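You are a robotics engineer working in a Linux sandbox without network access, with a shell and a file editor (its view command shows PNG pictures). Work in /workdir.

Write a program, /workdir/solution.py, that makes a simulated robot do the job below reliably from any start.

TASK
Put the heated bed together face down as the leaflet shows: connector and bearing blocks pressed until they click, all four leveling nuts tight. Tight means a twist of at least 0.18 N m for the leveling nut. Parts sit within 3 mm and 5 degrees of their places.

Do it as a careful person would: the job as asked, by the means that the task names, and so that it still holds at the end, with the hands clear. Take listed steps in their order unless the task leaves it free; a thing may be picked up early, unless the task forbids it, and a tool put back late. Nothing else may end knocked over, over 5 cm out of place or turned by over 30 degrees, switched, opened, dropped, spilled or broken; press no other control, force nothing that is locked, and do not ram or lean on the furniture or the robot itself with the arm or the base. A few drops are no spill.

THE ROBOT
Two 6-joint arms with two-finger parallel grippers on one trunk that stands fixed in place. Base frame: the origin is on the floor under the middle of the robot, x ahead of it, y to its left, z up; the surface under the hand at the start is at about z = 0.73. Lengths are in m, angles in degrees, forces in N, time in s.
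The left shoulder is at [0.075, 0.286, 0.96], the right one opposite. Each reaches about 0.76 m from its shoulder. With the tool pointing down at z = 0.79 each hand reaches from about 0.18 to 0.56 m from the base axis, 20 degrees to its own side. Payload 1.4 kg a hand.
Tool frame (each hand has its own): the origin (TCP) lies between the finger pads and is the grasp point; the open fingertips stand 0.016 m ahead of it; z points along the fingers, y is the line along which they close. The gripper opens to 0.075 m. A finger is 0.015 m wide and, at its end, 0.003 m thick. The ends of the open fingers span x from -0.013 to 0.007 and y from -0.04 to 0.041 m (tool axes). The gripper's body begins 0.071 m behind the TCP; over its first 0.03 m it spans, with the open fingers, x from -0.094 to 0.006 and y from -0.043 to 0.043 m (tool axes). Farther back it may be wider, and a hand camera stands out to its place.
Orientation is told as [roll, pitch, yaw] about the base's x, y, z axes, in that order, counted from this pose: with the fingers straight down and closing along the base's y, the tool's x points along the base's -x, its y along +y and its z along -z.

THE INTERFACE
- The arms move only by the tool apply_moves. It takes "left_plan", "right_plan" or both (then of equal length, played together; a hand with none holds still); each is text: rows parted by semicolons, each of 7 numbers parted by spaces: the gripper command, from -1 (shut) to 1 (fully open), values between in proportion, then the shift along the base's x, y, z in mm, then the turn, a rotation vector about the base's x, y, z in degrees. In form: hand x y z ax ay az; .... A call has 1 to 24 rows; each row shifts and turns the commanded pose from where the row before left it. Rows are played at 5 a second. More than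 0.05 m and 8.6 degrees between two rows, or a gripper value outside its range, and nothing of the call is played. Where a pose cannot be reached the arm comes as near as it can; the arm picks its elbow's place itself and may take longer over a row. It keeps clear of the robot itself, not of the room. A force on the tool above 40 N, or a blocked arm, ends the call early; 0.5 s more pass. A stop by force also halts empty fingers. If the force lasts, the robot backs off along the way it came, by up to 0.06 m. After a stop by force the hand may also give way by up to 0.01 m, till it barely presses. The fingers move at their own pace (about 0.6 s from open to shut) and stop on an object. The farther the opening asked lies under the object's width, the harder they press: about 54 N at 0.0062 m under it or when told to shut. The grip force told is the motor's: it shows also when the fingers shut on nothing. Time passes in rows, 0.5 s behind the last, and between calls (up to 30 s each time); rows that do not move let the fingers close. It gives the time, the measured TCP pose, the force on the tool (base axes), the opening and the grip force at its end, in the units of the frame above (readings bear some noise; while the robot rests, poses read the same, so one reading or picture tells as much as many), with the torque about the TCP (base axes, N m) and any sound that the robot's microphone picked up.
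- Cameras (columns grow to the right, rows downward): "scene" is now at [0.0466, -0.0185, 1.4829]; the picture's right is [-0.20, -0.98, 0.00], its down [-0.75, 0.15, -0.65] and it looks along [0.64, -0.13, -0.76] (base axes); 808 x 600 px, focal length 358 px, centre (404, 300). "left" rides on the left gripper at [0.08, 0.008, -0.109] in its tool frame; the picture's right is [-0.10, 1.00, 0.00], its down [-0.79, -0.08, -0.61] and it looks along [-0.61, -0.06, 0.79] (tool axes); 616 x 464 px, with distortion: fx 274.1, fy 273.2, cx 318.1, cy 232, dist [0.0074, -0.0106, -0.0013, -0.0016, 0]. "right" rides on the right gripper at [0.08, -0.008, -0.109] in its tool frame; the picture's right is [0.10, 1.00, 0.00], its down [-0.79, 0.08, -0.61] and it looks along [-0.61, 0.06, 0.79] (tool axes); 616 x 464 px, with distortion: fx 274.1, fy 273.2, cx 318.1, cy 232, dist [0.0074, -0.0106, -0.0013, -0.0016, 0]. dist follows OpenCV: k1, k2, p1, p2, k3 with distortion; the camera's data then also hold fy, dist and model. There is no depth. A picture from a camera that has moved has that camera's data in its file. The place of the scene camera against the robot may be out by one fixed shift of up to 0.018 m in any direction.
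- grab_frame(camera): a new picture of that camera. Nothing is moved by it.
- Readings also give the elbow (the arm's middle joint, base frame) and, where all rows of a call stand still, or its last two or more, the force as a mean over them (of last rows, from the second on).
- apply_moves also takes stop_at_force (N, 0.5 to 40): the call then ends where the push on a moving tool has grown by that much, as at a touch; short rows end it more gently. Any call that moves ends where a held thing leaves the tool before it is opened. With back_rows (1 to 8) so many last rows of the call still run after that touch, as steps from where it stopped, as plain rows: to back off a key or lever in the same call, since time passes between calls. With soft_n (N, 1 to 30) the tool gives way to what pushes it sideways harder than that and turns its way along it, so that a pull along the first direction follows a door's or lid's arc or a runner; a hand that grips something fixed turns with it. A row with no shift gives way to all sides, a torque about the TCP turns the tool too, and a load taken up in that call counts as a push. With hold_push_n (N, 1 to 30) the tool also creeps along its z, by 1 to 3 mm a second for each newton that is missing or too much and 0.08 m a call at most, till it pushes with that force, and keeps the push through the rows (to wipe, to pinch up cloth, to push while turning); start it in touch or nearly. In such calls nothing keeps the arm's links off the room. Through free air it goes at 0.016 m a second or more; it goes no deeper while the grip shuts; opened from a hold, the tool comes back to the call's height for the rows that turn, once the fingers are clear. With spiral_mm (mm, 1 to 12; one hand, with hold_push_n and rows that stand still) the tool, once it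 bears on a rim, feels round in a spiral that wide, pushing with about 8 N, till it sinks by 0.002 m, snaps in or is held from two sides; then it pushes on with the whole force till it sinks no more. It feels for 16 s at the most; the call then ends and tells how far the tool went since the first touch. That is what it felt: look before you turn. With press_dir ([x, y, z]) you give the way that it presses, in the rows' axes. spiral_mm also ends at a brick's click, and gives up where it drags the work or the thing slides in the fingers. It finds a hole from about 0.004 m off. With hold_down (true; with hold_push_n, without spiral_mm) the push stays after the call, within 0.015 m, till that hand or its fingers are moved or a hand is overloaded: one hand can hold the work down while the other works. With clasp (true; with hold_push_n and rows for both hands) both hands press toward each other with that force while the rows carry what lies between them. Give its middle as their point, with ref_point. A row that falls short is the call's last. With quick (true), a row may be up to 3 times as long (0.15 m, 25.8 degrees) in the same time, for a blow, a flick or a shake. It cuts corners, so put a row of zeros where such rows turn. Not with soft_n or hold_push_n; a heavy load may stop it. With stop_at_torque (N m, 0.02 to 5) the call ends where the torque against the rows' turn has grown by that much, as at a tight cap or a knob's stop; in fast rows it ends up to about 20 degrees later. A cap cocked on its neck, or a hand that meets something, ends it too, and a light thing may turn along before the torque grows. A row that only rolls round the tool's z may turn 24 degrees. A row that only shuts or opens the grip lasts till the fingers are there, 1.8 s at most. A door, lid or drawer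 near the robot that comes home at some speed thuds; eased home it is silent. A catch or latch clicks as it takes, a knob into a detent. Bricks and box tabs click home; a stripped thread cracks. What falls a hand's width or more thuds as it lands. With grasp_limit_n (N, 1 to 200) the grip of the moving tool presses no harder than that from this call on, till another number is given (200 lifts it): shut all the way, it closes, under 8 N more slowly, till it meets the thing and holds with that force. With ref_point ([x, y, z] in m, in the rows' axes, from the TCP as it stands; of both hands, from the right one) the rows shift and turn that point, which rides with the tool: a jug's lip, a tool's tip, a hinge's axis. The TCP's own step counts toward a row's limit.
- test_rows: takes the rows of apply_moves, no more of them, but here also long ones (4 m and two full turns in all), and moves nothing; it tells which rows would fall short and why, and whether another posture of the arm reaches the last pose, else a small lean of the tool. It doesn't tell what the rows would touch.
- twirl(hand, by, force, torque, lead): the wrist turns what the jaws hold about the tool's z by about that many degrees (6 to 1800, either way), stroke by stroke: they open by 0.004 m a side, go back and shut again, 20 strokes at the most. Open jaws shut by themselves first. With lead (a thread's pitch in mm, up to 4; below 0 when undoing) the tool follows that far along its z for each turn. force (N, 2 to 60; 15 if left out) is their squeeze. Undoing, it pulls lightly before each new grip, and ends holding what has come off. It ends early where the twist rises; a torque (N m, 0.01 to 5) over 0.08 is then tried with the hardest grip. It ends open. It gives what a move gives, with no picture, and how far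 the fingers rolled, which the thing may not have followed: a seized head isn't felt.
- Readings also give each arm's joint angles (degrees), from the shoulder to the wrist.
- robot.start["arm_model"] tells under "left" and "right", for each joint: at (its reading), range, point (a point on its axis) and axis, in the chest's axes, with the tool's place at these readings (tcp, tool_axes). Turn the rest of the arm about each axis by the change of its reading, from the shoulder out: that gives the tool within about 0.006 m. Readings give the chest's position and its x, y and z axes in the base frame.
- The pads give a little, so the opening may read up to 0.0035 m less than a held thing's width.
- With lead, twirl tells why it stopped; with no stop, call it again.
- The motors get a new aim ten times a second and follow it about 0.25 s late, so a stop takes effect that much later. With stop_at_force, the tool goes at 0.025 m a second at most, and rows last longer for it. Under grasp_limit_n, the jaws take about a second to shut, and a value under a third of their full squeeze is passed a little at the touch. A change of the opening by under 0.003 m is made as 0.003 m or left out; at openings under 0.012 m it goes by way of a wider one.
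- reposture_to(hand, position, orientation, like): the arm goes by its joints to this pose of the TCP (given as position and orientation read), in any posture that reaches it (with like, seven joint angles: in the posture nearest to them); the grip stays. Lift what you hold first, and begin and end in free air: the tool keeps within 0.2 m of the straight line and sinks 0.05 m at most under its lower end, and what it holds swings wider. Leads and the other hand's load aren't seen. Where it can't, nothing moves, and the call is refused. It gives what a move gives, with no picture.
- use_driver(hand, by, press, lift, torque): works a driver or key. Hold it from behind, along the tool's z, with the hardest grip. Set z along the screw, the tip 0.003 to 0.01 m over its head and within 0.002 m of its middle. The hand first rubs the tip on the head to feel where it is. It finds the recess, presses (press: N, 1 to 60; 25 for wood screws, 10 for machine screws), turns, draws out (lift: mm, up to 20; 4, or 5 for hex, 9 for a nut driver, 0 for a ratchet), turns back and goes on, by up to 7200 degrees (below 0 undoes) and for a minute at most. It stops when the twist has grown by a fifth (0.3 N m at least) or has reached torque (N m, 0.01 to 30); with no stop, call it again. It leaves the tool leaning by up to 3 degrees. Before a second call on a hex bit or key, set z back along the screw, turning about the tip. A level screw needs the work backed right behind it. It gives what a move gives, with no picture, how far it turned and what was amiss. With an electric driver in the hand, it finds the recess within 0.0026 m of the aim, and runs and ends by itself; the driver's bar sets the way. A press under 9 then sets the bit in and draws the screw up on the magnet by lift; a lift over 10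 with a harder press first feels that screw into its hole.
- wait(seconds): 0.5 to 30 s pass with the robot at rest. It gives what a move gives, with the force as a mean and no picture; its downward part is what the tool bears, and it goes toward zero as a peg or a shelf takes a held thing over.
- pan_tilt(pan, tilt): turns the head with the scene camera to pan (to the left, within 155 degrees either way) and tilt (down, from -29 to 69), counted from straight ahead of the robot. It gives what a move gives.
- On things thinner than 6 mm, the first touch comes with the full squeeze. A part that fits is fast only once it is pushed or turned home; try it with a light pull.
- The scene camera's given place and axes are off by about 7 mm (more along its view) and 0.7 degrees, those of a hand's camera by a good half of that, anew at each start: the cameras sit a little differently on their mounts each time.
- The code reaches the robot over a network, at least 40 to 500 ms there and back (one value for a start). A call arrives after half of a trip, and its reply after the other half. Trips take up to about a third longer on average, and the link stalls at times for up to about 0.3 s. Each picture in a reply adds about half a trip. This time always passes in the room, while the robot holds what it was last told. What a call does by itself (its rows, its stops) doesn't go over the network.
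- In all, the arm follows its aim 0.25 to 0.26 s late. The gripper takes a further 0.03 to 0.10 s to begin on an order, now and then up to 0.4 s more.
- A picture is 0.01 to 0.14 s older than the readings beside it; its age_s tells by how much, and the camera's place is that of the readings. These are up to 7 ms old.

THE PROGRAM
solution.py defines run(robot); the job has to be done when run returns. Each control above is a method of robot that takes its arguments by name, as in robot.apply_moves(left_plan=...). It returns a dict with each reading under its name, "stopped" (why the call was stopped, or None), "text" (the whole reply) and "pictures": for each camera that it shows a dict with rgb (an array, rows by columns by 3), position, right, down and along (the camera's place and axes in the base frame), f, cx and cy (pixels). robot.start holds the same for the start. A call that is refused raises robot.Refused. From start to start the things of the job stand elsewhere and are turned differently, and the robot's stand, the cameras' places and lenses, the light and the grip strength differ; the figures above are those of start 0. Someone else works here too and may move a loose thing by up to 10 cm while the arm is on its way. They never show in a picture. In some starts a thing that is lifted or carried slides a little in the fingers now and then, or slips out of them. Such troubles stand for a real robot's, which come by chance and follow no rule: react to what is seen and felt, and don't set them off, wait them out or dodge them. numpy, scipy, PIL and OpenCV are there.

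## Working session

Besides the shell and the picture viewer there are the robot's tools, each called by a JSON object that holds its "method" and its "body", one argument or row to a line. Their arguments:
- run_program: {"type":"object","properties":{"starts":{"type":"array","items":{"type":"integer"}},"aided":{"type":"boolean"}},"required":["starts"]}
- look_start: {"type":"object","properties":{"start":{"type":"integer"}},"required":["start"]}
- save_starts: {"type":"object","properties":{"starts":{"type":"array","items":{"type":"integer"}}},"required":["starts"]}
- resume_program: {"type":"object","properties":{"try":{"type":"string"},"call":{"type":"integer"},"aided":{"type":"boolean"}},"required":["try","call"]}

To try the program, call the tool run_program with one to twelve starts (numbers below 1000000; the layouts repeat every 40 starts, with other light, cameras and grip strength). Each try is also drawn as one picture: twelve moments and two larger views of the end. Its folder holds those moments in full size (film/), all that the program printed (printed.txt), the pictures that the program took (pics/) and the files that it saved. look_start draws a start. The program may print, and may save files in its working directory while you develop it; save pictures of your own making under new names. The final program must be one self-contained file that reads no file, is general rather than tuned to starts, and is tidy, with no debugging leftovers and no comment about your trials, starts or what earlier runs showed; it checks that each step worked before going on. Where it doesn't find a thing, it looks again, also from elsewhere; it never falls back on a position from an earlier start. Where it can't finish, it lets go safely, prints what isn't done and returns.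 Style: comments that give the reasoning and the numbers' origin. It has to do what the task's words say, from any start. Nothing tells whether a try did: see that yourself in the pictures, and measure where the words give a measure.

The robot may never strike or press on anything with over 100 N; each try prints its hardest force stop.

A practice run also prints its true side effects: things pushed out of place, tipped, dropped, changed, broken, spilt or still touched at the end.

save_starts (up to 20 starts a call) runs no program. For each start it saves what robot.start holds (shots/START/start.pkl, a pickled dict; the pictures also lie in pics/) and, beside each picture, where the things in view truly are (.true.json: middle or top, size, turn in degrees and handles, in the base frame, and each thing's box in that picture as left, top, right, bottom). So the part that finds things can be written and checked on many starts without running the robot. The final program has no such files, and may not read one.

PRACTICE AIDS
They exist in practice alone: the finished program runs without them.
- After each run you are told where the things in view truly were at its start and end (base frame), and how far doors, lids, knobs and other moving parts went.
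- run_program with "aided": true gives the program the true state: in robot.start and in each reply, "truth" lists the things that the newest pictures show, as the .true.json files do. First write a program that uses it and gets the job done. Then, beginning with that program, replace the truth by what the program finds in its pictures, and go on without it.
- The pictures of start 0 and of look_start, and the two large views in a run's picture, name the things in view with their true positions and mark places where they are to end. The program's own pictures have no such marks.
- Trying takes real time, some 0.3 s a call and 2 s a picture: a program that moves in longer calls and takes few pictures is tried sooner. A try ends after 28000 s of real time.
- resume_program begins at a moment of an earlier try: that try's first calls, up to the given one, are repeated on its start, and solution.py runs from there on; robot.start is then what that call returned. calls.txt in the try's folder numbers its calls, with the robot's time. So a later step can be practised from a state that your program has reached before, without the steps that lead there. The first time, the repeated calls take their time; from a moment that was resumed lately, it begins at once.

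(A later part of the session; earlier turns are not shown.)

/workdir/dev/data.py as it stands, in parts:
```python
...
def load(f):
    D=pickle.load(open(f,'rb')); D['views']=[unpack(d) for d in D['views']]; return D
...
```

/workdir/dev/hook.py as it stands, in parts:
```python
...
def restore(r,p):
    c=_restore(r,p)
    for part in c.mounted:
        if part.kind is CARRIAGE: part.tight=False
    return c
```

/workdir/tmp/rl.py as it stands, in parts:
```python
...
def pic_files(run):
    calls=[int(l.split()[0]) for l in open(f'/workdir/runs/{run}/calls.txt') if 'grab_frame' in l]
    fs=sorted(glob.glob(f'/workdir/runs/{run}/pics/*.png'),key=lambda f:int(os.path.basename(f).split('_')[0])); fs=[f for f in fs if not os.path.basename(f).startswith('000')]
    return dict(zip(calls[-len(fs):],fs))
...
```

```bash
cd /workdir; cat tmp/rebuild.py; cat src/60_cell.py; grep -n -A12 'def brass\|def tint' src/17_camera.py; grep -n 'NUT' src/15_parts.py
```

```text
exec(open('/workdir/tmp/rl.py').read())
def rebuild(run):
    """a calibrated cell from the pictures of a try without checkpoints"""
    import types
    n=int(run.split('start')[1]); fs=pic_files(run); cell=cell_at('043_start94',0)
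    calls=sorted(fs)
    st=pickle.load(open('/workdir/shots/0/start.pkl','rb'))
    for a in cell.arms.values(): a.errors=ARM_GUESS.copy(); a.calibrated=False
    cell.loose=[];cell.mounted=[];cell.fixtures=[]
    v=read_view(fs[calls[0]]); T,_=search_plate(v); T=T@pose(rot_z(socket_side(v,T).argmax()*np.pi/2))
    G=cell.gauge=Gauge(cell.arms,T); views=[]; good={s:0 for s in SIDES}
    for c in calls[1:]:
        side='left' if 'left' in fs[c] else 'right'
        if good['right']>=9: break
        v=posed_view(run,c,cell,0.075,fs); views.append(v)
        for sh in (0,.03,.2):
            G.forget(sh); r=G.update(v.arm,v)
            if r is not None: break
        good[side]+=bool(r)
    for a in cell.arms.values(): a.calibrated=True
    G.forget(1); out=[]
    for v in views: cell.mark_hand(v); out.append(G.update(v.arm,v))
    for v in views: cell.mark_hand(v)
    cell.settle_socket(views); cell.note_board(views)
    print('calibrated to call',c,[int(o or 0) for o in out],cell.plate[:3,3]*1e3,cell.board[:3,3]*1e3)
    return cell,fs,c


# ---------------------------------------------------------------------------
# The work place: what is where, and looking.
# ---------------------------------------------------------------------------

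class Cell:
    def __init__(self, robot):
        self.robot = robot
        self.sounds = []     # all snaps and pops so far
        self.arms = {side: Arm(robot, side, self.sounds) for side in SIDES}
        self.gauge = self.board = self.working = None
        self.calibrated = False
        self.hold = None     # the part in a hand
        self.loose = []      # the parts that lie about
        self.doubtful = []   # those of them that have to be looked at anew
        self.mounted = []    # the parts that are in place, with their poses on the plate
        self.begun = set()   # the numbers of the steps for which a part has been brought to the plate
        self.fixtures = []   # (shape, pose) of what else is in the way
        self.mishaps = []    # (arm, its tool's pose) at which something has gone wrong

    @property
    def plate(self):
        return self.gauge.plate

    def assembly(self, but=None):
        return [(PLATE, self.plate)] + [(p.kind.shape, self.plate @ p.pose) for p in self.mounted if p is not but]

    def furniture(self):
        return [(BOARD, self.board), (LEAFLET, self.board)] + self.fixtures

    def things(self, but=None):
        """(shape, pose) of all that is on the table."""
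        loose = [(part.kind.shape, part.pose) for part in self.loose if part is not but]
        return self.furniture() + self.assembly() + loose

    def nearer_arm(self, point):
        return self.arms["left" if point[1] > 0 else "right"]

    def use(self, arm):
        park(self.arms[SIDES[1 - SIDES.index(arm.side)]])
        self.working = arm
        return arm

    def grab(self, camera):
        reply = self.robot.grab_frame(camera=camera)
        self.sounds += heard(reply)
        return View(reply["pictures"][camera])

    def scene(self):
        for arm in self.arms.values():
            park(arm)
        return self.grab("scene")

    def snap(self, arm):
        """A hand camera's picture, posed by the arm's model, with the hand's own outline marked."""
        view = self.grab(arm.side)
        view.arm, view.state, view.opening = arm, arm.state(), arm.opening
        self.mark_hand(view)
        return view

    def mark_hand(self, view):
        view.pose = view.arm.camera(view.state)
        view.hand = inverse(view.pose) @ view.arm.tool(view.state)
        view.free[3:-3, 3:-3] = 1
        for side in (1, -1):
            view.cover(apply(view.tool, finger(view.opening, side) * MM), 3 if view.arm.calibrated else 14)
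        view.cover(apply(view.tool, np.array(list(itertools.product((-94, 8), (-45, 45), (-58, -75)))) * MM), 6)

    def spot_plate(self):
        """The plate's rough pose from the scene camera, which looks other ways if the plate does not show."""
        for pan, tilt in ((0, 60), (15, 50), (-15, 68)):
            self.robot.pan_tilt(pan=pan, tilt=tilt)
            view = self.scene()
            T, contrast = search_plate(view)
            if contrast > 0.35:
                if self.board is None:
                    self.note_board([view])
                return T @ pose(rot_z(socket_side(view, T).argmax() * np.pi / 2))
        raise Trouble("the bed plate is not to be seen")

    def note_board(self, views):
        self.board = find_board(views)
        for arm in self.arms.values():
            arm.obstacles = [(ARM_STAND, np.eye(4)), (LEAFLET, inverse(self.board))]

    def settle_socket(self, views):
        scores = sum(socket_side(view, self.plate) for view in views)
        self.gauge.plate = self.plate @ pose(rot_z(scores.argmax() * np.pi / 2))

    def gauge_poses(self, arm):
        """Joints from which the plate is in view, drawn so that they differ as much as working poses do."""
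        random, centre, out = np.random.default_rng(1), self.plate[:3, 3], []
        camera = View(self.robot.start["pictures"][arm.side])
        for _ in range(3000):
            turn, tilt, lean = rad(random.uniform((-80, -25, -25), (80, 35, 25)))
            place = np.r_[centre[:2] + random.uniform((-0.36, -0.33), (0.0, 0.33)), random.uniform(0.85, 0.95)]
            T = pose(tool_axes(bearing(arm, place) + turn, tilt, lean), place)
            camera.pose = T @ arm.mount
            pixel = camera.project(centre)
            if 130 < pixel[0] < 490 and 60 < pixel[1] < 215 and norm(camera.eye - centre) < 0.4:
                q, points = arm.solve(T, rad(3)), hand_points(T)
                if q is not None and points[:, 2].min() > SAFE_Z + 0.02 and not crowded(arm, points, 45 * MM):
                    out.append(q)
        return out

    def calibrate(self):
        """Shows each camera the plate from nine poses, each as unlike the earlier ones as can be."""
        self.gauge, views = Gauge(self.arms, self.spot_plate()), []
        for arm in self.arms.values():
            poses, visited, good = np.array(self.gauge_poses(self.use(arm))), [], 0
            while good < 9:
                if len(visited) > 16 or not len(poses):
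                    raise Trouble(f"the {arm.side} camera does not see the plate well enough")
                weights = (2, 1, 1, 1.5, 1.5, 0.7)  # for how far each joint ranges
                apart = [np.linalg.norm((poses - q) * weights, axis=1) for q in visited]
                worth = np.min(apart, axis=0) if visited else -np.linalg.norm(poses - poses.mean(0), axis=1) * 5
                visited.append(poses[(worth - 0.15 * np.abs(poses - arm.q).max(1)).argmax()])
                travel(arm, visited[-1])
                views.append(self.snap(arm))
                for share in (0, 0.03, 0.2):  # if it does not fit, a wrong line in an earlier one may be to blame
                    self.gauge.forget(share)
                    used = self.gauge.update(arm, views[-1])
                    if used is not None:
                        break
                good += bool(used)
            arm.calibrated = True
        # The first pictures were weighed about a poor guess, so all are gone through once more.
        self.gauge.forget(1)
        for view in views:
            self.mark_hand(view)
            self.gauge.update(view.arm, view)
        for view in views:
            self.mark_hand(view)
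        self.settle_socket(views)
        with contextlib.suppress(Trouble):  # else the board stays where the scene camera has seen it
            self.note_board(views)
        self.calibrated = True

    def look(self, arm, held=(), **options):
        """A picture from where the arm is; the plate, if in view, sets it and the arm's model right.
        held: (shape, pose) of what is in the hand."""
        view = self.snap(arm)
        covers = [(PLATE, pose(p=-2 * MM * UP))] + [(part.kind.shape, part.pose) for part in self.mounted]
        covers += [(shape, inverse(self.plate) @ T) for shape, T in held]
        carriage = next((part.pose for part in self.mounted if part.kind is CARRIAGE), None)
        view.on_plate = self.gauge.update(arm, view, covers, carriage, **options)
        return view

    def look_at(self, arm, points, earlier=(), distance=0.0):
        """A picture of a point, or of at least a third of several, from a side that the earlier pictures did not
        take: a close one, or from that distance one of all around."""
        points = np.reshape(points, (-1, 3))
        point = points.mean(0)
        screens = [(shape, T) for shape, T in self.assembly() if shape.distance(apply(inverse(T), [point]))[0] > 4 * MM]

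        def cost(option):
            q, eye = option[0], option[1][:3, 3]
            apart = min([angle_between(eye - point, view.eye - point) for view in earlier] + [rad(50)])
            hidden = max(3 * covered(points, eye, screens).mean() - 2, 0)
            slant = abs(angle_between(eye - point, UP) - rad(20 if distance else 35))
            return norm(eye - point) + 0.1 * slant - 0.3 * apart + 0.03 * norm(q - arm.q) + 0.3 * hidden

        for aside in rad([22, 8] if distance else [8, 28]):
            options = viewpoints(arm, point, aside, distance)
            if options:
                travel(self.use(arm), min(options, key=cost)[0])
                if arm.opening < 30 * MM:  # the fingers would hide too much
                    arm.set_opening(60 * MM)
                return self.look(arm)
        raise Trouble(f"the {arm.side} camera cannot be brought near {point.round(2)}")

    def check_plate(self):
        """Makes sure where the plate lies, even if it has been moved far."""
        def seen_within(shift, turn):
            self.gauge.loosen(shift * MM, rad(turn))
            views, centre = [], self.plate[:3, 3]
            for i in range(3):  # two pictures in a row have to show it
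                views.append(self.look_at(self.nearer_arm(centre), centre, views, 0.26))
                if i and not views[i].on_plate:
                    break
                if i and views[i - 1].on_plate:
                    return views[-2:]
            return None

        before = self.plate
        if seen_within(3, 3) or seen_within(12, 8):
            return
        # The scene camera tells the plate's turn but for quarter turns. With the carriage on, only the right one
        # of the two nearest fits; without it, the socket shows which it is.
        T = self.spot_plate()
        quarters = (heading(before) - heading(T)) / (np.pi / 2)
        for k in sorted(math.floor(quarters) + np.arange(2), key=lambda k: abs(k - quarters)):
            self.gauge.find_anew(T @ pose(rot_z(k * np.pi / 2)))
            views = seen_within(16, 3)
            if views:
                if not any(part.kind is CARRIAGE for part in self.mounted):
                    self.settle_socket(views)
                return
        self.gauge.find_anew(before)
        raise Trouble("the bed plate is not to be made out")
95:    def brass(self):
96-        red, blue, _ = self.colours
97-        return ramp(blue + 0.15 * red, 0.1, -0.2) * ramp(red, 0.3, 0.5)
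98-
99:    def tint(self, kind, shade=0.0):
100-        """For each pixel, 0 to 1: how far it has this kind's colour. shade: what white counts that is in the shade."""
101-        red, blue, light = self.colours
102-        if kind is RELIEF:
103-            return ramp(blue - 0.3 * red, 0.3, 0.6)
104-        if kind is SHORT_SPACER:
105-            return ramp(red, 0.85, 1.3) * ramp(blue + 0.15 * red, -0.2, 0.1)
106-        if kind is TALL_SPACER:
107-            return ramp(red, 0.45, 0.75) * ramp(blue + 0.15 * red, -0.08, -0.35)
108-        if kind is BLOCK:
109-            return ramp(blue - 0.15 * red, -0.1, -0.22) * ramp(red, 0.35, 0.15)
110-        grey = ramp(red, 0.15, 0.32) * ramp(red, 1.0, 0.75) * ramp(blue, 0.6, 0.42)
111-        if kind is NUT:
68:NUT = Kind("leveling nut", 4,
71:KINDS = (RELIEF, CONNECTOR, SHORT_SPACER, TALL_SPACER, CARRIAGE, BLOCK, NUT)
75:               NUT: [turned(np.eye(4), rot_x(k * np.pi), 7.7 * MM * UP) for k in range(2)]}
76:MARKS = {BLOCK: [((0, 16.7 * out, 16.2), 6, (0, out, 0)) for out in (1, -1)], NUT: [((0, 0, 12.6), 3.7, (0, 0, 1))]}
78:START_HEIGHTS = {CONNECTOR: 1.5 * MM, BLOCK: 1.5 * MM, NUT: 5 * MM}
```

```bash
cd /workdir; ls runs/037_start74; wc -l runs/037_start74/*.txt; ls runs/037_start74/*.log 2>/dev/null; grep -h -n -E 'spots leveling|examine leveling|=====.*nut|TROUBLE|rake' runs/037_start74/log* | cut -c1-260 | head -60; cat src/88_near.py; sed -n 60,82p src/15_parts.py; sed -n 108,120p src/17_camera.py
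```

```text
c00_163.pkl
c01_197.pkl
c02_281.pkl
c03_312.pkl
c04_343.pkl
c05_374.pkl
c06_435.pkl
c07_458.pkl
c08_488.pkl
c09_517.pkl
c10_698.pkl
c11_882.pkl
c12_1037.pkl
c12_1143.pkl
calls.txt
film
film.png
gauge.txt
glides.txt
log.txt
looks.pkl
pics
printed.txt
pulses.txt
s
solution.py
  1166 runs/037_start74/calls.txt
   521 runs/037_start74/gauge.txt
   314 runs/037_start74/glides.txt
   411 runs/037_start74/log.txt
     1 runs/037_start74/printed.txt
   575 runs/037_start74/pulses.txt
  2988 total
16:spots leveling nut [(0.96, 533, -175), (0.93, 385, -298), (0.91, 625, -53), (0.37, 525, 485), (0.26, 480, 485), (0.22, 288, -533)]
17:examine leveling nut False 0.69 [ 532.5 -175.   752. ] [ 532.7 -173.9  748.2] tilt 0.0 #98 TRUE-mine [ 1.  -0.5 -0.2] tilt 0 yaw -0
18:examine leveling nut False 0.68 [ 385.  -297.5  752. ] [ 385.7 -297.2  748.2] tilt 0.0 #102 TRUE-mine [ 0.8 -0.8 -0.2] tilt 0 yaw -0
19:examine leveling nut False 0.66 [625.  -52.5 752. ] [623.1 -52.2 748.2] tilt 0.0 #106 TRUE-mine [-0.2  0.6 -0.2] tilt 0 yaw -0
20:examine leveling nut False 0.18 [525. 485. 740.] [530.7 486.8 717.7] tilt 90.0 #111 TRUE-mine [  93.5 -538.2   30.3] tilt 0 yaw -0
21:examine leveling nut False 0.19 [480. 485. 740.] [483.5 475.2 749. ] tilt 90.0 #115 TRUE-mine [ 140.6 -526.5   -1. ] tilt 0 yaw -0
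22:examine leveling nut False 0.08 [ 287.5 -532.5  740. ] [ 289.6 -535.7  749. ] tilt 90.0 #120 TRUE-mine [ 96.3 237.8  -1. ] tilt 0 yaw 0
23:examine leveling nut False 0.64 [ 650. -265.  740.] [ 648.8 -268.4  747.3] tilt 41.73 #124 TRUE-mine [ 2.8  3.  -1.3] tilt 46 yaw 0
223:===== 1054.8 leveling nut final cost 1.13 right from [ 532.7 -173.9  748.2] 0.0 to [400.2 -88.3 773.8] 0.0 tilts 18.0 18.0 [-3.6  0.  18.6] 38.0 [ 34.  32. 109.  20.  -1.   2.]
274:===== 1475.1 leveling nut final cost 2.19 right from [623.1 -52.2 748.2] 0.0 to [369.1  15.3 773.8] 0.0 tilts 30.0 30.0 [-5.7  0.  19.5] 38.0 [ 47.  31. 112.   5.  -0.   3.]
327:===== 1937.6 leveling nut final cost 1.52 right from [ 385.7 -297.2  748.2] 0.0 to [475.2  48.7 773.8] 0.0 tilts 18.0 18.0 [-3.6  0.  18.6] 38.0 [42. 63. 51. 46.  1.  7.]
375:===== 1998.2 leveling nut  cost 7.7 right from [ 648.8 -268.4  747.3] 41.73 to [ 422.5 -321.3  761. ] 90.0 tilts 44.16 6.0 [-9.   0.   8.6] 38.0 [-13.  37. 108.  35.   5. -74.]
382:examine leveling nut False 0.58 [ 425.  -325.9  765.6] [ 421.6 -332.   761. ] tilt 90.01 #1073 TRUE-mine [-0.3  2.7  0. ] tilt 90 yaw -0
383:===== 2404.5 leveling nut final cost 4.57 right from [ 421.6 -332.   761. ] 90.01 to [507.  -59.9 773.8] 0.0 tilts 42.01 48.0 [-8.5  0.  15.4] 38.0 [ 23.  40. 108. -10.  27.  30.]
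397:TROUBLE the leveling nut or the plate is not where it should be @ do do screw_down approach look 2462.8 assemble do
401:spots leveling nut [(0.65, 420, -80), (0.58, 488, 20), (0.58, 370, 17), (0.48, 503, -45), (0.46, 388, 42), (0.46, 480, 47)]
402:examine leveling nut False 0.36 [487.5  20.  752. ] [479.8  13.5 761. ] tilt 90.0 #1134 TRUE-mine [-3.8 34.  16. ] tilt 0 yaw 0
403:examine leveling nut True 0.35 [487.5  20.  752. ] [484.6   9.2 768.2] tilt 117.57 #1137 TRUE-mine [-8.7 38.5  8.8] tilt 0 yaw -0
404:examine leveling nut False 0.38 [387.5  42.5 752. ] [390.8  30.2 759.4] tilt 0.0 #1141 TRUE-mine [-20.8 -12.1  17.6] tilt 0 yaw -0
405:examine leveling nut True 0.44 [387.5  42.5 752. ] [402.2  45.4 760.6] tilt 66.89 #1143 TRUE-mine [-32.2 -27.3  16.4] tilt 0 yaw -0
408:TROUBLE no grip brings the leveling nut to its place @ do do mount choose_carry 2561.4 assemble do
410:spots leveling nut [(0.68, 420, -85), (0.67, 393, 35), (0.61, 490, 17), (0.56, 420, -55), (0.53, 390, 0), (0.48, 510, -55)]


# ---------------------------------------------------------------------------
# Bringing things near. A part has to be within about 0.69 m of an arm's base to be
# pinched, and the plate's studs within 0.53 m for the hand to turn about them.
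# ---------------------------------------------------------------------------

def too_far(cell, part):
    """Up to 0.68 m a slight grip is still surer than raking."""
    far = norm((part.centre - ARM_BASE[cell.nearer_arm(part.centre).side])[:2])
    return far > 0.64 and part.kind is not CARRIAGE and not within_grasp(cell, part, cell.furniture(), far < 0.68)


def rake(cell, part):
    """Rolled onto its side, the hand can tilt further before its camera meets the table, and reaches 4 cm more.
    The shut fingers are laid over the part's far edge and draw it 45 mm closer, pressing with 3 N. On its flat top
    they would only slide, so they go as far beyond the edge, and as steeply, as the arm allows."""
    arm, terrain, best = cell.nearer_arm(part.centre), Terrain(cell.things(part)), (np.inf,)
    corners = apply(part.pose, part.kind.shape.corners) - part.centre
    turns, tilts = rad(range(-24, 25, 8)), rad(range(48, 67, 3))
    for turn, tilt, roll, beyond in itertools.product(turns, tilts, rad([90, -90]), np.array([4, 9, 14]) * MM):
        R = tool_axes(bearing(arm, part.centre) + turn, tilt) @ rot_z(roll)
        out = unit(R[:, 2] * (1, 1, 0))
        tips = part.centre + ((corners @ out).max() + beyond) * out + corners[:, 2].max() * UP
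        way = np.array([pose(R, tips - back * out - R @ TIPS) for back in np.arange(0, 46, 5) * MM])
        path = terrain.distance(part.centre + way[:, :3, 3] - way[0, :3, 3]).min()
        cost = 0.1 * posture_costs(arm, way).max() + 5 * (path < part.kind.spot + 3 * MM) + 4 * tilt - 150 * beyond
        if terrain.room(shifted(way, -4 * MM * UP), 0).min() > 3 * MM:
            best = min(best, (cost, way, out), key=lambda b: b[0])
    if not np.isfinite(best[0]):
        return
    (_, way, out), planned = best, part.centre
    P('===== rake', part.kind.name, best[0], planned * 1e3, deg(arm.joints(way[0])), deg(angle_between(way[0][:3, 2], -UP)), (apply(way[0], TIPS) - planned) @ out * 1e3)  #D
    cell.use(arm).set_opening(0, HARDEST)
    cell.doubtful.append(part)
    travel(arm, arm.reach(shifted(way[0], 20 * MM * UP)), exact=True)
    if not measure_again(cell, arm, part, 9 * MM):
        raise Trouble(f"the {part.kind.name} is no longer where it was")
    way = shifted(way, part.centre - planned)
    arm.aim(way[0], TIPS, (2 * MM, rad(4), rad(5)), (4 * MM, 9 * MM))
    arm.lower(6 * MM - arm.gap(way[0], TIPS)[2], TIPS)
    P('  raking', mmdeg(arm.gap(way[0], TIPS)), arm.reading('force')); shot(cell.look(arm), part.kind, part.pose, 'rake')  #D
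    down = arm.spring(-3 * UP, TIPS)
    arm.glide([arm.reach(T) + down for T in way[1:]])
    P('  raked', mmdeg(arm.gap(way[-1], TIPS)), arm.reading('force')); shot(cell.look(arm), part.kind, shifted(part.pose, -0.045 * out), 'rake')  #D
    rise(arm, 35 * MM)
    cell.loose.remove(part)
    if not any(examine(cell, part.kind, part.centre - back * out, thorough=True) for back in (35 * MM, 0)):
        raise Trouble(f"the {part.kind.name} is not to be seen after raking it")


PLATE_CORNERS = np.array([(x, y, 0) for x in (-75, 75) for y in (-75, 75)]) * MM
WORK_POINTS = np.array([(x, y, 0) for x, y in (*STUDS, SOCKET)]) * MM


def awkwardness(T, board):
    """Grows as the studs get too far from the arms or too close to their stand; as they stand out over the board's
    edge, where pressing tips the plate; and as the plate leaves the middle, where either arm can bring parts."""
    points = apply(T, WORK_POINTS)
    far = np.min([np.linalg.norm((points - base)[:, :2], axis=1) for base in ARM_BASE.values()], axis=0)
    out = (np.abs(apply(inverse(board), points)[:, :2]) - BOARD_HALF).max(1)
    costs = np.logaddexp(0, (far - 0.515) / 0.008) + np.exp((0.33 - points[:, 0]) / 0.015)
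    return (costs + np.logaddexp(0, out / 0.003 + 1)).sum() + 6 * abs(T[1, 3])


def swept(cell, goal):
    """The plate's poses on the way to the goal."""
    gap = difference(goal, cell.plate)
    return [moved(cell.plate, gap * t) for t in np.linspace(0, 1, int(norm(gap[:3]) / 0.03) + 3)[1:]]


def in_the_way(cell, goal):
    """The loose parts that the plate comes within 15 mm of; it swings a little as it is drawn."""
    places = [inverse(T) for T in swept(cell, goal)]
    outlines = [(part, apply(part.pose, part.kind.shape.corners)) for part in cell.loose]
    return [part for part, corners in outlines
            if any(np.abs(apply(T, corners)[:, :2]).max(1).min() < 90 * MM for T in places)]


def carriage_grips(cell):
    """For each arm the tool's poses, in the plate's axes, with which it could both take the carriage and put it on."""
    grips, seats = grips_for(CARRIAGE, False), twins(CARRIAGE, pose(p=18 * MM * UP))
    starts = [T for part in cell.loose if part.kind is CARRIAGE for T in twins(CARRIAGE, part.pose)]
    if not starts:
        return {}
    takes = np.isfinite(stance_costs(cell, grips, starts, Terrain(cell.furniture())).min(1) + grips.cost)
    return {arm: np.vstack([seat @ grips.tool[way] for seat in seats]) for arm, way in zip(cell.arms.values(), takes)}


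def better_place(cell, stuck):
    """The best pose for the plate on the board, or None if it is not worth moving. stuck: parts that stay."""
    grips = carriage_grips(cell)

    def strain(T):
        """The carriage is too flat to be set down on the way and change hands, so one arm has to reach both places."""
        costs = [posture_costs(arm, T @ tools).min(initial=np.inf) for arm, tools in grips.items()]
        return np.clip(3 * (min(costs, default=0) - 1.5), 0, 30)  # up to 1.5 the arm is well within its reach

    options, now = [], awkwardness(cell.plate, cell.board) + strain(cell.plate)
    for turn, x, y in itertools.product(rad(np.arange(-45, 46, 7.5)), np.arange(-28, 29, 2), np.arange(-8, 9)):
        T = pose(rot_z(turn) @ cell.plate[:3, :3], np.r_[apply(cell.board, (0.01 * x, 0.01 * y, 0))[:2], PLATE_Z])
        if (np.abs(apply(inverse(cell.board) @ T, PLATE_CORNERS)[:, :2]) < BOARD_HALF + 8 * MM).all():
            effort = 1 + 4 * norm(T[:3, 3] - cell.plate[:3, 3]) + abs(turn)
            options.append((awkwardness(T, cell.board) + effort, T))
    best = (now, None)
    for cost, T in sorted(options, key=lambda option: option[0]):
        if cost < best[0]:
            parts = in_the_way(cell, T)
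            if not any(part.kind is CARRIAGE or part in stuck for part in parts):
                best = min(best, (cost + strain(T) + 0.7 * len(parts), T), key=lambda b: b[0])
    P('better place', now, best[0], cell.plate[:3, 3] * 1e3, None if best[1] is None else mmdeg(difference(best[1], cell.plate)), [posture_costs(arm, (cell.plate if best[1] is None else best[1]) @ tools).min(initial=40) for arm, tools in grips.items()])  #D
    return best[1]


def drag_plate(cell, goal):
    """Takes the plate by a stud and draws it towards the goal, as far as one grip reaches. A stud in front is
    best, as the plate trails behind it; and its weight is borne best with the fingers closing towards its middle."""
    start, terrain, best = cell.plate, Terrain(cell.things()), (np.inf,)
    gap = difference(goal, start)
    axes = [tool_axes(azimuth, tilt) for azimuth in rad(range(0, 360, 15)) for tilt in rad(range(0, 40, 8))]
    for stud in np.array([(x, y, 19) for x, y in STUDS]) * MM:
        grips = np.array([pose(R, stud - 6 * MM * R[:, 2]) for R in axes])
        outward = unit(stud * (1, 1, 0))
        costs = 1.5 * np.abs(grips[:, :3, 0] @ outward) - 1.5 * unit(gap[:3]) @ start[:3, :3] @ outward
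        costs = np.where(terrain.room(start @ grips, 35 * MM) > 4 * MM, costs, np.inf)
        for arm, share in itertools.product(cell.arms.values(), (1, 0.7, 0.4)):
            postures = [posture_costs(arm, moved(start, gap * share * t) @ grips) for t in (0, 0.5, 1)]
            total = costs + 0.5 * np.max(postures, axis=0) + 8 * (1 - share)
            best = min(best, (total.min(), arm, grips[total.argmin()], share), key=lambda b: b[0])
    if not np.isfinite(best[0]):
        raise Trouble("no hand reaches a stud of the bed plate")
    _, arm, grip, share = best
    P('drag', best[0], arm.side, share, grip[:3, 3] * 1e3, deg(angle_between(grip[:3, 2], -UP)))  #D
    cell.use(arm).set_opening(35 * MM, LIGHT)
    hover_over(arm, terrain, start @ grip, 35 * MM, 30 * MM)
    if cell.look(arm, at_plate=True).on_plate is None:
        raise Trouble("the bed plate is no longer where it was")
    start = cell.plate
    descend(arm, start @ grip, terrain.room([start @ grip], 35 * MM)[0])
    arm.set_opening(0)
    arm.set_opening(0, HARDEST)
    if arm.opening > 2 * MM:
        gap = gap * share + np.r_[9 * MM * unit(gap[:3]), 0, 0, 0]  # by so much the arm yields to the plate's drag
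        n = int(max(norm(gap[:3]) / (5 * MM), abs(gap[5]) / rad(2))) + 2
        way = [shifted(moved(start, gap * t), 3 * MM * (t < 1) * UP) @ grip for t in eased(n)]
        arm.glide([arm.reach(T) for T in way])
        T = arm.tool() @ inverse(grip)
        cell.gauge.plate = pose(rot_z(heading(T)), (*T[:2, 3], PLATE_Z))
    P('  dragged', arm.opening * 1e3, arm.reading('force'), mmdeg(difference(cell.plate, goal)))  #D
    arm.set_opening(35 * MM)
    rise(arm, 35 * MM)
    cell.gauge.loosen(8 * MM, rad(6))
    cell.check_plate()
                [(0, 44, {(0, 0, 3): 0}), (90, 22, {(x, y, 3): 1.5 for x in (-55, 55) for y in (-42, 42)})])
# A block is 26 x 32 x 25, but its rounded edges show a little further in.
SEAM = [(12.6 * x, 15.85 * y, 6.8) for x, y in ((1, 1), (-1, 1), (-1, -1), (1, -1))]
BLOCK = Kind("bearing block", 2,
             Shape([(-12.6, 12.6, -15.85, 15.85, 0, 24.55)],
                   rings=[((0, y, 16.2), r, 1) for y in (-16.7, 16.7) for r in (3.8, 7.6)],
                   lines=list(zip(SEAM, SEAM[1:] + SEAM[:1])), step=2),
             [UPRIGHT, OVER, ON_X, ON_Y], 180, 17, [(0, 32, {(0, 0, 14): 0}), (90, 26, {(0, 0, 14): 0})])
NUT = Kind("leveling nut", 4,
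           Shape(rods=[(0, 0, 19, 3, 12.4), (0, 0, 7, 0, 3)], rings=[((0, 0, 12.6), r, 2) for r in (2.5, 4.9)], step=2),
           [UPRIGHT, OVER, ON_Y], 0, 19, [(0, 38, {(0, 0, 7.7): 0, (0, 0, 9.5): 0.4})])
KINDS = (RELIEF, CONNECTOR, SHORT_SPACER, TALL_SPACER, CARRIAGE, BLOCK, NUT)
# A block's four sides and a nut's two faces have much the same edges: these poses put one in another's place.
# Marks tell them apart, the bearings' steel ends and the ring of brass; each with its centre, radius and normal.
LOOK_ALIKES = {BLOCK: [turned(np.eye(4), rot_y(k * np.pi / 2), 12.3 * MM * UP) for k in range(4)],
               NUT: [turned(np.eye(4), rot_x(k * np.pi), 7.7 * MM * UP) for k in range(2)]}
MARKS = {BLOCK: [((0, 16.7 * out, 16.2), 6, (0, out, 0)) for out in (1, -1)], NUT: [((0, 0, 12.6), 3.7, (0, 0, 1))]}
# How high over their seats these sit before they are pressed in or screwed down.
START_HEIGHTS = {CONNECTOR: 1.5 * MM, BLOCK: 1.5 * MM, NUT: 5 * MM}


class Part:
    def __init__(self, kind, T):
        if kind is BLOCK:
            return ramp(blue - 0.15 * red, -0.1, -0.22) * ramp(red, 0.35, 0.15)
        grey = ramp(red, 0.15, 0.32) * ramp(red, 1.0, 0.75) * ramp(blue, 0.6, 0.42)
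        if kind is NUT:
            return grey * ramp(light, 0.25, -0.25)
        if kind is CARRIAGE:
            return grey * ramp(light, -0.6, -0.3)
        return grey * ramp(blue, -0.05, 0.08) * np.maximum(ramp(light, 0.0, 0.4), shade * ramp(light, -1.2, -0.8))
```

```bash
cd /workdir; cat tmp/rl.py; cat dev/tools.py | head -120; sed -n 1,12p runs/045_start154/calls.txt | cut -c1-200; grep -n grab runs/045_start154/calls.txt | awk -F'[ :]+' '{printf "%s ",$2}' | cut -c1-3000
```

```text
"""loading of runs: views with poses"""
import sys,glob,json,pickle,os
sys.path.insert(0,'/workdir/dev')
src=''.join(open(f).read() for f in sorted(glob.glob('/workdir/src/*.py')))
exec(''.join(l for l in src.splitlines(True) if not l.rstrip().endswith('#D'))); exec(open('/workdir/dev/tools.py').read())
def P(*a,file='log'):
    if file=='log': print(*[round(float(x),2) if isinstance(x,(float,np.floating)) else x for x in a])
def pic_files(run):
    calls=[int(l.split()[0]) for l in open(f'/workdir/runs/{run}/calls.txt') if 'grab_frame' in l]
    fs=sorted(glob.glob(f'/workdir/runs/{run}/pics/*.png'),key=lambda f:int(os.path.basename(f).split('_')[0])); fs=[f for f in fs if not os.path.basename(f).startswith('000')]
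    return dict(zip(calls[-len(fs):],fs))
def read_view(f):
    p=json.load(open(f[:-4]+'.json')); p['rgb']=cv2.imread(f)[...,::-1].copy(); return View(p)
def looks(run,lo=0,hi=99999):
    arms=restore(None,sorted(glob.glob(f'/workdir/runs/{run}/c[01]*.pkl'))[-1]).arms
    fs=pic_files(run); f=open(f'/workdir/runs/{run}/looks.pkl','rb')
    while True:
        try: n,name,kind,T,vp,tool,op,side=pickle.load(f)
        except EOFError: return
        if lo<=n<=hi and n in fs:
            v=read_view(fs[n]); v.pose,v.opening,v.call,v.name,v.kind,v.T,v.side=vp,op,n,name,named()[kind],T,side
            v.hand=inverse(arms[side].mount@moved(np.eye(4),arms[side].errors[MOUNT]))
            for s in (1,-1): v.cover(apply(v.tool,finger(op,s)*MM),3)
            yield v
def cell_at(run,call):
    cs=sorted(glob.glob(f'/workdir/runs/{run}/c[01]*.pkl'),key=lambda f:int(f[:-4].split('_')[-1]))
    cs=[c for c in cs if int(c[:-4].split('_')[-1])<=call] or cs[:1]
    return restore(None,cs[-1])
def posed_view(run,call,cell,opening=0.06,fs=None):
    f=(fs or pic_files(run))[call]; v=read_view(f); side='left' if 'left' in f else 'right'; arm=cell.arms[side]
    q=joints_for(side,v.pose@inverse(arm.mount)); v.arm,v.state,v.opening,v.call=arm,(q,weight_torques(side,q),np.zeros(6)),opening,call
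    cell.mark_hand(v); return v
# ---- development helpers (not part of the final program)
import pickle,time,os,sys,traceback
np.set_printoptions(precision=1,suppress=True,linewidth=250)
KEY={RELIEF:'relief',CONNECTOR:'connector',SHORT_SPACER:'short',TALL_SPACER:'tall',CARRIAGE:'carriage',BLOCK:'block',NUT:'nut'}
LOG={}; ROBOT=[None]; TRUE={}
def P(*a,file='log'):
    if file not in LOG: LOG[file]=open(file+'.txt','a')
    print(*[round(float(x),2) if isinstance(x,(float,np.floating)) else x for x in a],file=LOG[file],flush=True)
def mmdeg(d): return np.r_[d[:3]*1e3,deg(d[3:])]
def where(e): return ' '.join(f.name for f in traceback.extract_tb(e.__traceback__))
def crop(v,p,size=.08,out=130):
    w=max(int(size/v.pixel_size(p)),8); c=v.project(p)
    return cv2.resize(cv2.getRectSubPix(v.rgb,(w,w),tuple(np.clip(c,0,[615,463]))),(out,out),interpolation=cv2.INTER_CUBIC).clip(0,255)[...,::-1].astype(np.uint8).copy(),c,out/w
NSHOT=[0]
def shot(v,kind,T,name,size=None,out=260):
    im,c,s=crop(v,apply(T,kind.shape.centre),size or max(.06,kind.shape.radius*2.6),out)
    for u in (Sight(v,kind).edges(T)[1]-c)*s+(out-1)/2: cv2.circle(im,tuple((u*16).round().astype(int)),8,(0,255,255),-1,cv2.LINE_AA,4)
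    n=getattr(v,'call',0); NSHOT[0]+=1
    pickle.dump((n,name,kind.name,T,v.pose,None if v.hand is None else v.tool,getattr(v,'opening',None),getattr(getattr(v,'arm',None),'side',None)),open('looks.pkl','ab'))
    cv2.putText(im,f'{n} {name}',(2,12),0,.45,(255,255,255)); os.makedirs('s',exist_ok=True); cv2.imwrite(f's/{n:04d}_{NSHOT[0]%100:02d}.jpg',im)
def truth_gap(cell,part):
    r=ROBOT[0]; tag=f'#{r.calls}' if r else ''
    tr=[t for t in (r.truth if r else []) if 'size' in t]
    for t in tr:
        if t['name']=='heated bed plate': TRUE['W']=pose(rot_z(rad(t['yaw'])),(*t['centre'][:2],PLATE_Z))
    tr=[t for t in tr if KEY[part.kind] in t['name']]
    if not tr or 'W' not in TRUE: return tag
    T=TRUE['W']@inverse(cell.plate)@part.pose; c=apply(T,part.kind.shape.centre); t=min(tr,key=lambda t:norm(c-t['centre']))
    per=deg(part.kind.period) or 1
    return f"{tag} TRUE-mine {(t['centre']-c)*1e3} tilt {t['tilt']} yaw {(t['yaw']-deg(heading(T))+per/2)%per-per/2:.0f}"
class Counted:
    def __init__(s,robot): s._r=robot; s.calls=0; s.start=s.start0=robot.start; s.Refused=robot.Refused; s.last=None; s.truth=[]; s.time=0
    def __getattr__(s,n):
        f=getattr(s._r,n)
        def g(**k):
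            s.calls+=1; r=s.last=f(**k); s.time=r.get('time',s.time)
            if r.get('pictures') and 'truth' in r: s.truth=r['truth']
            t=[l for l in r['text'].split('\n') if not l.startswith(('left','right','time','chest','head','stops so'))]
            if (t or r['stopped']) and n!='grab_frame': P('TEXT',f'#{s.calls}',r.get('time'),n,t)
            return r
        return g
def named(): return {**{k.name:k for k in KINDS},**{'shape '+k.name:k.shape for k in KINDS},'rails':RAILS}
class Pk(pickle.Pickler):
    def persistent_id(s,o):
        if isinstance(o,Counted): return 'robot'
        if isinstance(o,(Kind,Shape)): return next((n for n,k in named().items() if k is o),None)
        if isinstance(o,type) and globals().get(o.__name__) is o: return 'class '+o.__name__
    def reducer_override(s,o):
        if globals().get(type(o).__name__) is type(o) and not isinstance(o,type):
            import copyreg; return copyreg._reconstructor,(type(o),object,None),o.__dict__
        return NotImplemented
def save(robot,obj,name):
    with open(f'{name}.pkl','wb') as f: Pk(f).dump((robot.calls,robot.start0,obj))
    P('SAVED',name,'call',robot.calls,'cpu',time.process_time())
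def checkpoint(cell,name): save(cell.robot,cell,f'c{name}_{cell.robot.calls}')
def restore(robot,path):
    class U(pickle.Unpickler):
        def persistent_load(s,i):
            if i=='robot': return robot
            if i.startswith('class '): return globals()[i[6:]]
            return named()[i]
    n,st,obj=U(open(path,'rb')).load()
    if robot is not None: robot.calls=n; robot.start=robot.start0=st
    if not hasattr(obj,'begun') and hasattr(obj,'mounted'): obj.begun=set(range(len(obj.mounted)))
    return obj
def sighted(h,d):
    s=unit((h.pose[:3,3]-h.arm.camera()[:3,3])*(1,1,0)); A=np.array([s,np.cross(UP,s),UP]); return mmdeg(np.r_[A@d[:3],A@d[3:]])
def counted(robot):
    snap=Cell.snap
    def s2(c,arm):
        v=snap(c,arm); v.call=c.robot.calls; return v
    Cell.snap=s2; ROBOT[0]=Counted(robot); return ROBOT[0]
1 1.1 s pan_tilt
2 4.1 s apply_moves
3 6.6 s apply_moves
4 6.7 s grab_frame
5 11.9 s apply_moves
6 11.9 s grab_frame
7 16.4 s apply_moves
8 16.5 s grab_frame
9 22.1 s apply_moves
10 23.4 s apply_moves
11 23.5 s grab_frame
12 27.0 s apply_moves
4 6 8 11 13 16 18 20 22 24 27 29 31 33 35 37 39 41 43 46 48 50 53 55 57 60 62 64 66 68 70 72 74 76 78 80 82 84 86 89 91 93 95 97 99 101 103 105 107 110 112 114 116 119 121 124 126 128 130 132 135 137 139 142 144 147 149 151 153 156 158 161 164 166 169 173 178 181 185 193 195 199 209 211 216 220 223 228 234 237 240 241 243 246 250 255 258 262 267 274 276 280 285 288 293 302 304 306 310 320 322 325 329 336 338 341 345 349 351 354 358 364 366 368 372 376 378 381 385 389 392 394 398 402 410 414 418 422 425 427 431 434 437 441 445 448 452 461 463 467 470 473 478 480 483 488 494 496 498 502 504 514 516 519 525 529 531 533 535 540 542 551 555 558 562 567 569 571 577 581 589 596 607 617 626 634 644 654 664 674 682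 694 702 711 720 725 742 747 750 754 759 761 763 765 770 774 782 791 801 810 819 828 838 848 857 866 875 885 894 905 914 932 935 938 942 946 948 950 952 955 959 967 980 987 995 1001 1008 1014 1020 1027 1034 1040 1046 1052 1059 1065 1072 1080 1089 1108 1110 1112 1115 1117 1119 1122 1124 1126 1129 1131 1135 1138 1140 1144 1147 1149 1151 1154 1156 1158 1161 1163 1165 1167 1169 1172 1175 1177 1180 1182 1184 1186 1189 1191 1195 1198 1200 1202 1205 1207 1209 1212 1214 1216 1218 1220 1223 1226 1228 1231 1234 1236 1239 1241 1243 1245 1248 1250 1252 1255 1257 1259 1262 1264 1266 1269 1271 1274 1277 1279 1281 1285 1289 1296 1298 1300 1303 1305 1307 1310 1312 1314 1317 1319 1321 1323 1325 1327 1330 1332 1334 1338 1353 1359 1361 1363 1366 1368 1371 1373 1375 1378 1380 1382 1385 1387 1390 1393 1395 1397 1399 1401 1403 1405 1407 1410 1413 1415 1417 1420 1422 1424 1427 1429 1432 1434 1436 1438 1441 1443 1445 1448 1450 1453 1457 1459 1461 1464 1466 1468 1471 1473 1475 1478 1480 1483 1485 1487 1489 1491 1493 1495 1498 1500 1502 1505 1507 1509 1512 1514 1516 1519 1521 1524 1526 1528 1530 1533 1535 1537 1539 1541 1543 1546 1548 1550 1553 1555 1557 1560 1562 1564 1567 1569 1571 1573 1575 1577 1580 1582 1585 1587 1589 1591 1593 1595 1597 1600 1602 1604 1607 1609 1611 1613 1615 1617 1619 1622 1624 1626 1628 
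```

```bash
cd /workdir; cat > tmp/n2.py <<'E'
exec(open('/workdir/tmp/rl.py').read())
run='045_start154'; cell=restore(None,'/workdir/tmp/c154.pkl'); fs=pic_files(run)
calls=sorted(fs)
# list views with eye height to spot the overview runs
rows=[]
for c in calls:
    if 'scene' in fs[c] or not (44<c<175 or c>1290): continue
    p=json.load(open(fs[c][:-4]+'.json')); e=np.array(p['position']); a=np.array(p['along'])
    hit=e+a*(0.742-e[2])/a[2]
    print(c,'L' if 'left' in fs[c] else 'R',(e*1e3).round(),(hit[:2]*1e3).round())
E
OMP_NUM_THREADS=1 timeout 200 python3 -u tmp/n2.py | awk '{printf "%s | ",$0; if(NR%3==0) print ""}'
```

```text
46 L [ 276.  160. 1023.] [470. -21.] | 48 L [ 245.  324. 1023.] [511. 307.] | 50 L [392. 253. 978.] [775. 149.] | 
53 R [ 272. -163. 1016.] [485.  40.] | 55 R [ 249. -329. 1019.] [ 548. -314.] | 57 R [ 429. -246. 1002.] [ 790. -139.] | 
60 L [318. 235. 931.] [405.  80.] | 62 L [277.  41. 923.] [420. 169.] | 64 L [376. 133. 922.] [462. 305.] | 
66 L [345. 326. 929.] [478. 218.] | 68 L [259. 377. 944.] [382. 315.] | 70 L [313. 204. 922.] [358. 392.] | 
72 L [365. 100. 923.] [470. 260.] | 74 L [354. 297. 929.] [477. 175.] | 76 L [312. 180. 931.] [369.  12.] | 
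78 L [241.  -2. 926.] [406.  99.] | 80 L [453. 238. 924.] [483. 433.] | 82 L [356. 424. 930.] [517. 362.] | 
84 L [459. 294. 933.] [592. 176.] | 86 L [483. 103. 926.] [580. 274.] | 89 R [ 276. -314.  927.] [ 414. -177.] | 
91 R [ 286. -116.  925.] [ 405. -274.] | 93 R [230.  54. 933.] [419. -17.] | 95 R [ 325. -121.  927.] [372.  70.] | 
97 R [ 300. -351.  937.] [ 431. -269.] | 99 R [ 330. -174.  926.] [ 410. -354.] | 101 R [ 413. -106.  925.] [ 592. -196.] | 
103 R [ 493. -287.  930.] [ 559. -102.] | 105 R [ 510. -196.  902.] [695.  55.] | 107 R [410.  39. 885.] [ 809. -106.] | 
110 L [388. 449. 931.] [558. 503.] | 112 L [522. 346. 924.] [512. 543.] | 114 L [477. 344. 922.] [458. 537.] | 
116 L [338. 502. 932.] [511. 483.] | 119 R [ 176. -521.  937.] [ 319. -565.] | 121 R [ 339. -422.  924.] [ 256. -604.] | 
124 L [321. 433. 929.] [485. 492.] | 126 L [458. 336. 923.] [441. 531.] | 128 L [ 308.   14. 1016.] [536. 188.] | 
130 L [ 375.  236. 1015.] [431. 526.] | 132 L [ 432.  134. 1000.] [711. 347.] | 135 R [ 254. -196. 1015.] [486. -12.] | 
137 R [ 192. -332. 1020.] [ 497. -330.] | 139 R [ 430. -269. 1000.] [ 799. -184.] | 142 L [415. 440. 931.] [586. 486.] | 
144 L [543. 300. 911.] [542. 545.] | 147 L [469. 620. 919.] [570. 423.] | 149 L [464. 598. 926.] [542. 444.] | 
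151 L [423. 394. 925.] [554. 515.] | 153 L [527. 342. 924.] [520. 537.] | 156 R [ 244. -394.  935.] [ 393. -436.] | 
158 R [ 353. -248.  913.] [ 353. -490.] | 161 R [ 283. -539.  929.] [ 380. -381.] | 164 L [324. 433. 928.] [487. 490.] | 
166 L [459. 333. 922.] [443. 528.] | 169 L [386. 591. 932.] [475. 437.] | 173 L [316. 103. 871.] [386. -54.] | 
1296 R [373. -84. 988.] [571. 100.] | 1298 R [237. -72. 904.] [1074.  174.] | 1300 R [330. -51. 925.] [520.  13.] | 
1303 L [ 314.  126. 1021.] [503. -56.] | 1305 L [ 260.  324. 1035.] [465. 306.] | 1307 L [ 408.  284. 1003.] [729. 227.] | 
1310 R [ 227. -162. 1014.] [413.  61.] | 1312 R [ 310. -293. 1015.] [ 597. -232.] | 1314 R [ 395. -264.  999.] [ 756. -170.] | 
1317 L [362.  54. 929.] [542.  15.] | 1319 L [381. -50. 926.] [533.  70.] | 1321 L [359.   1. 924.] [534.  44.] | 
1323 L [485. 353. 928.] [562. 533.] | 1325 L [438. 558. 933.] [580. 450.] | 1327 L [413. 444. 927.] [578. 491.] | 
1330 R [ 388. -145.  925.] [554. -33.] | 1332 R [ 539. -188.  932.] [481.  -3.] | 1334 R [ 481. -198.  925.] [503. -12.] | 
1338 R [ 462. -160.  876.] [544.  25.] | 1353 R [ 466. -162.  848.] [525. -17.] | 1359 R [ 409. -106.  989.] [511. 140.] | 
1361 R [302.  72. 954.] [ 648. -141.] | 1363 R [349.  32. 988.] [ 580. -102.] | 1366 R [ 508. -122.  978.] [369. 163.] | 
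1368 R [ 400. -113.  939.] [463.  35.] | 1371 L [ 262.  158. 1021.] [448. -29.] | 1373 L [ 227.  332. 1024.] [494. 333.] | 
1375 L [412. 212. 980.] [791.  71.] | 1378 R [ 251. -183. 1017.] [467.  17.] | 1380 R [ 206. -340. 1019.] [ 511. -349.] | 
1382 R [ 444. -208.  976.] [883. -38.] | 1385 L [386. 452. 929.] [554. 506.] | 1387 L [519. 349. 924.] [509. 546.] | 
1390 L [451. 605. 933.] [537. 449.] | 1393 R [ 120. -552.  940.] [ 269. -553.] | 1395 R [ 282. -450.  934.] [ 199. -588.] | 
1397 R [ 197. -470.  946.] [ 235. -591.] | 1399 R [ 272. -353.  933.] [ 393. -455.] | 1401 R [ 292. -541.  929.] [ 389. -383.] | 
1403 R [ 223. -447.  927.] [ 414. -421.] | 1405 R [ 436. -171.  930.] [542.   5.] | 1407 R [ 548. -178.  934.] [485.   7.] | 
1410 R [331.  94. 880.] [ 624. -156.] | 1413 L [ 317.  145. 1022.] [520. -24.] | 1415 L [ 252.  301. 1035.] [460. 262.] | 
1417 L [430. 272. 978.] [817. 196.] | 1420 R [ 315. -106. 1019.] [520. 119.] | 1422 R [ 286. -355. 1030.] [ 518. -364.] | 
1424 R [ 404. -227.  999.] [751. -99.] | 1427 L [411. 445. 930.] [583. 493.] | 1429 L [543. 307. 910.] [541. 552.] | 
1432 L [465. 624. 918.] [567. 431.] | 1434 L [447. 603. 926.] [528. 451.] | 1436 L [409. 396. 924.] [534. 517.] | 
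1438 L [516. 348. 923.] [504. 542.] | 1441 R [ 319. -154.  928.] [480. -28.] | 1443 R [293.  22. 913.] [ 488. -119.] | 
1445 R [374. -57. 955.] [ 458. -100.] | 1448 L [323. 436. 929.] [486. 495.] | 1450 L [458. 338. 922.] [439. 530.] | 
1453 L [382. 594. 931.] [472. 441.] | 1457 R [ 362. -102.  988.] [560.  81.] | 1459 R [ 525. -219.  898.] [231. 384.] | 
1461 R [ 400. -115.  940.] [464.  33.] | 1464 L [ 315.  146. 1021.] [520. -23.] | 1466 L [ 252.  302. 1035.] [455. 264.] | 
1468 L [428. 270. 978.] [818. 193.] | 1471 R [ 314. -105. 1017.] [518. 118.] | 1473 R [ 286. -357. 1028.] [ 514. -367.] | 
1475 R [ 407. -227. 1001.] [758. -97.] | 1478 L [416. 443. 931.] [589. 491.] | 1480 L [545. 305. 912.] [541. 550.] | 
1483 L [467. 624. 919.] [569. 430.] | 1485 L [451. 603. 928.] [533. 451.] | 1487 L [412. 395. 925.] [539. 516.] | 
1489 L [519. 345. 924.] [508. 541.] | 1491 L [458. 336. 921.] [441. 529.] | 1493 L [318. 496. 931.] [491. 475.] | 
1495 L [384. 593. 930.] [474. 442.] | 1498 R [ 391. -107.  925.] [548.  18.] | 1500 R [367.  70. 916.] [569. -72.] | 
1502 R [361.  -2. 924.] [553. -37.] | 1505 L [ 320.  173. 1021.] [533.  23.] | 1507 L [ 276.  339. 1024.] [540. 343.] | 
1509 L [ 417.  218. 1002.] [725. 105.] | 1512 R [ 263. -157. 1017.] [467.  57.] | 1514 R [ 252. -297. 1017.] [ 537. -232.] | 
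1516 R [ 406. -224.  999.] [759. -89.] | 1519 L [414. 444. 929.] [585. 492.] | 1521 L [544. 306. 911.] [542. 549.] | 
1524 L [467. 624. 917.] [569. 431.] | 1526 L [451. 603. 928.] [531. 450.] | 1528 L [414. 395. 924.] [538. 516.] | 
1530 L [521. 346. 923.] [511. 542.] | 1533 R [ 331. -162.  929.] [401.  30.] | 1535 R [241. -37. 925.] [439. -48.] | 
1537 R [346. -48. 961.] [409. -63.] | 1539 R [373.   3. 928.] [576. -33.] | 1541 R [ 443. -138.  925.] [531.  33.] | 
1543 R [ 399. -106.  921.] [547.  12.] | 1546 R [ 363. -103.  988.] [561.  75.] | 1548 R [275.  74. 929.] [ 707. -212.] | 
1550 R [320. -68. 925.] [506.  -8.] | 1553 L [ 321.  174. 1021.] [537.  24.] | 1555 L [ 274.  341. 1023.] [538. 345.] | 
1557 L [ 416.  216. 1002.] [726. 103.] | 1560 R [ 261. -157. 1017.] [465.  59.] | 1562 R [ 253. -297. 1018.] [ 547. -230.] | 
1564 R [ 404. -222.  999.] [752. -87.] | 1567 R [399. -96. 931.] [563.  40.] | 1569 R [365.  94. 919.] [569. -44.] | 
1571 R [366.  18. 926.] [562. -14.] | 1573 R [272. -38. 939.] [433. -41.] | 1575 R [ 429. -123.  943.] [353.  11.] | 
1577 R [ 322. -188.  915.] [409.  44.] | 1580 L [416. 445. 929.] [586. 493.] | 1582 L [546. 306. 911.] [543. 549.] | 
1585 L [449. 654. 902.] [577. 417.] | 1587 L [458. 602. 928.] [539. 447.] | 1589 L [419. 398. 925.] [545. 520.] | 
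1591 L [524. 348. 924.] [513. 543.] | 1593 L [ 218.   -5. 1018.] [477. 122.] | 1595 L [ 338.  193. 1015.] [431. 470.] | 
1597 L [432. 156. 978.] [842. 223.] | 1600 R [ 312. -190. 1016.] [557. -23.] | 1602 R [ 288. -284. 1030.] [ 515. -220.] | 
1604 R [ 379. -246.  998.] [ 727. -130.] | 1607 L [340.  -3. 927.] [524.  35.] | 1609 L [524. 135. 931.] [441. -27.] | 
1611 L [443. 550. 933.] [579. 442.] | 1613 L [483. 340. 920.] [557. 505.] | 1615 L [416. 435. 928.] [584. 475.] | 
1617 L [352. 447. 941.] [485. 493.] | 1619 L [463. 306. 909.] [442. 546.] | 1622 L [385. 592. 930.] [473. 439.] | 
1624 L [441. 581. 918.] [612. 453.] | 1626 L [443. 375. 912.] [609. 520.] | 1628 L [501. 329. 912.] [595. 541.] | 
```

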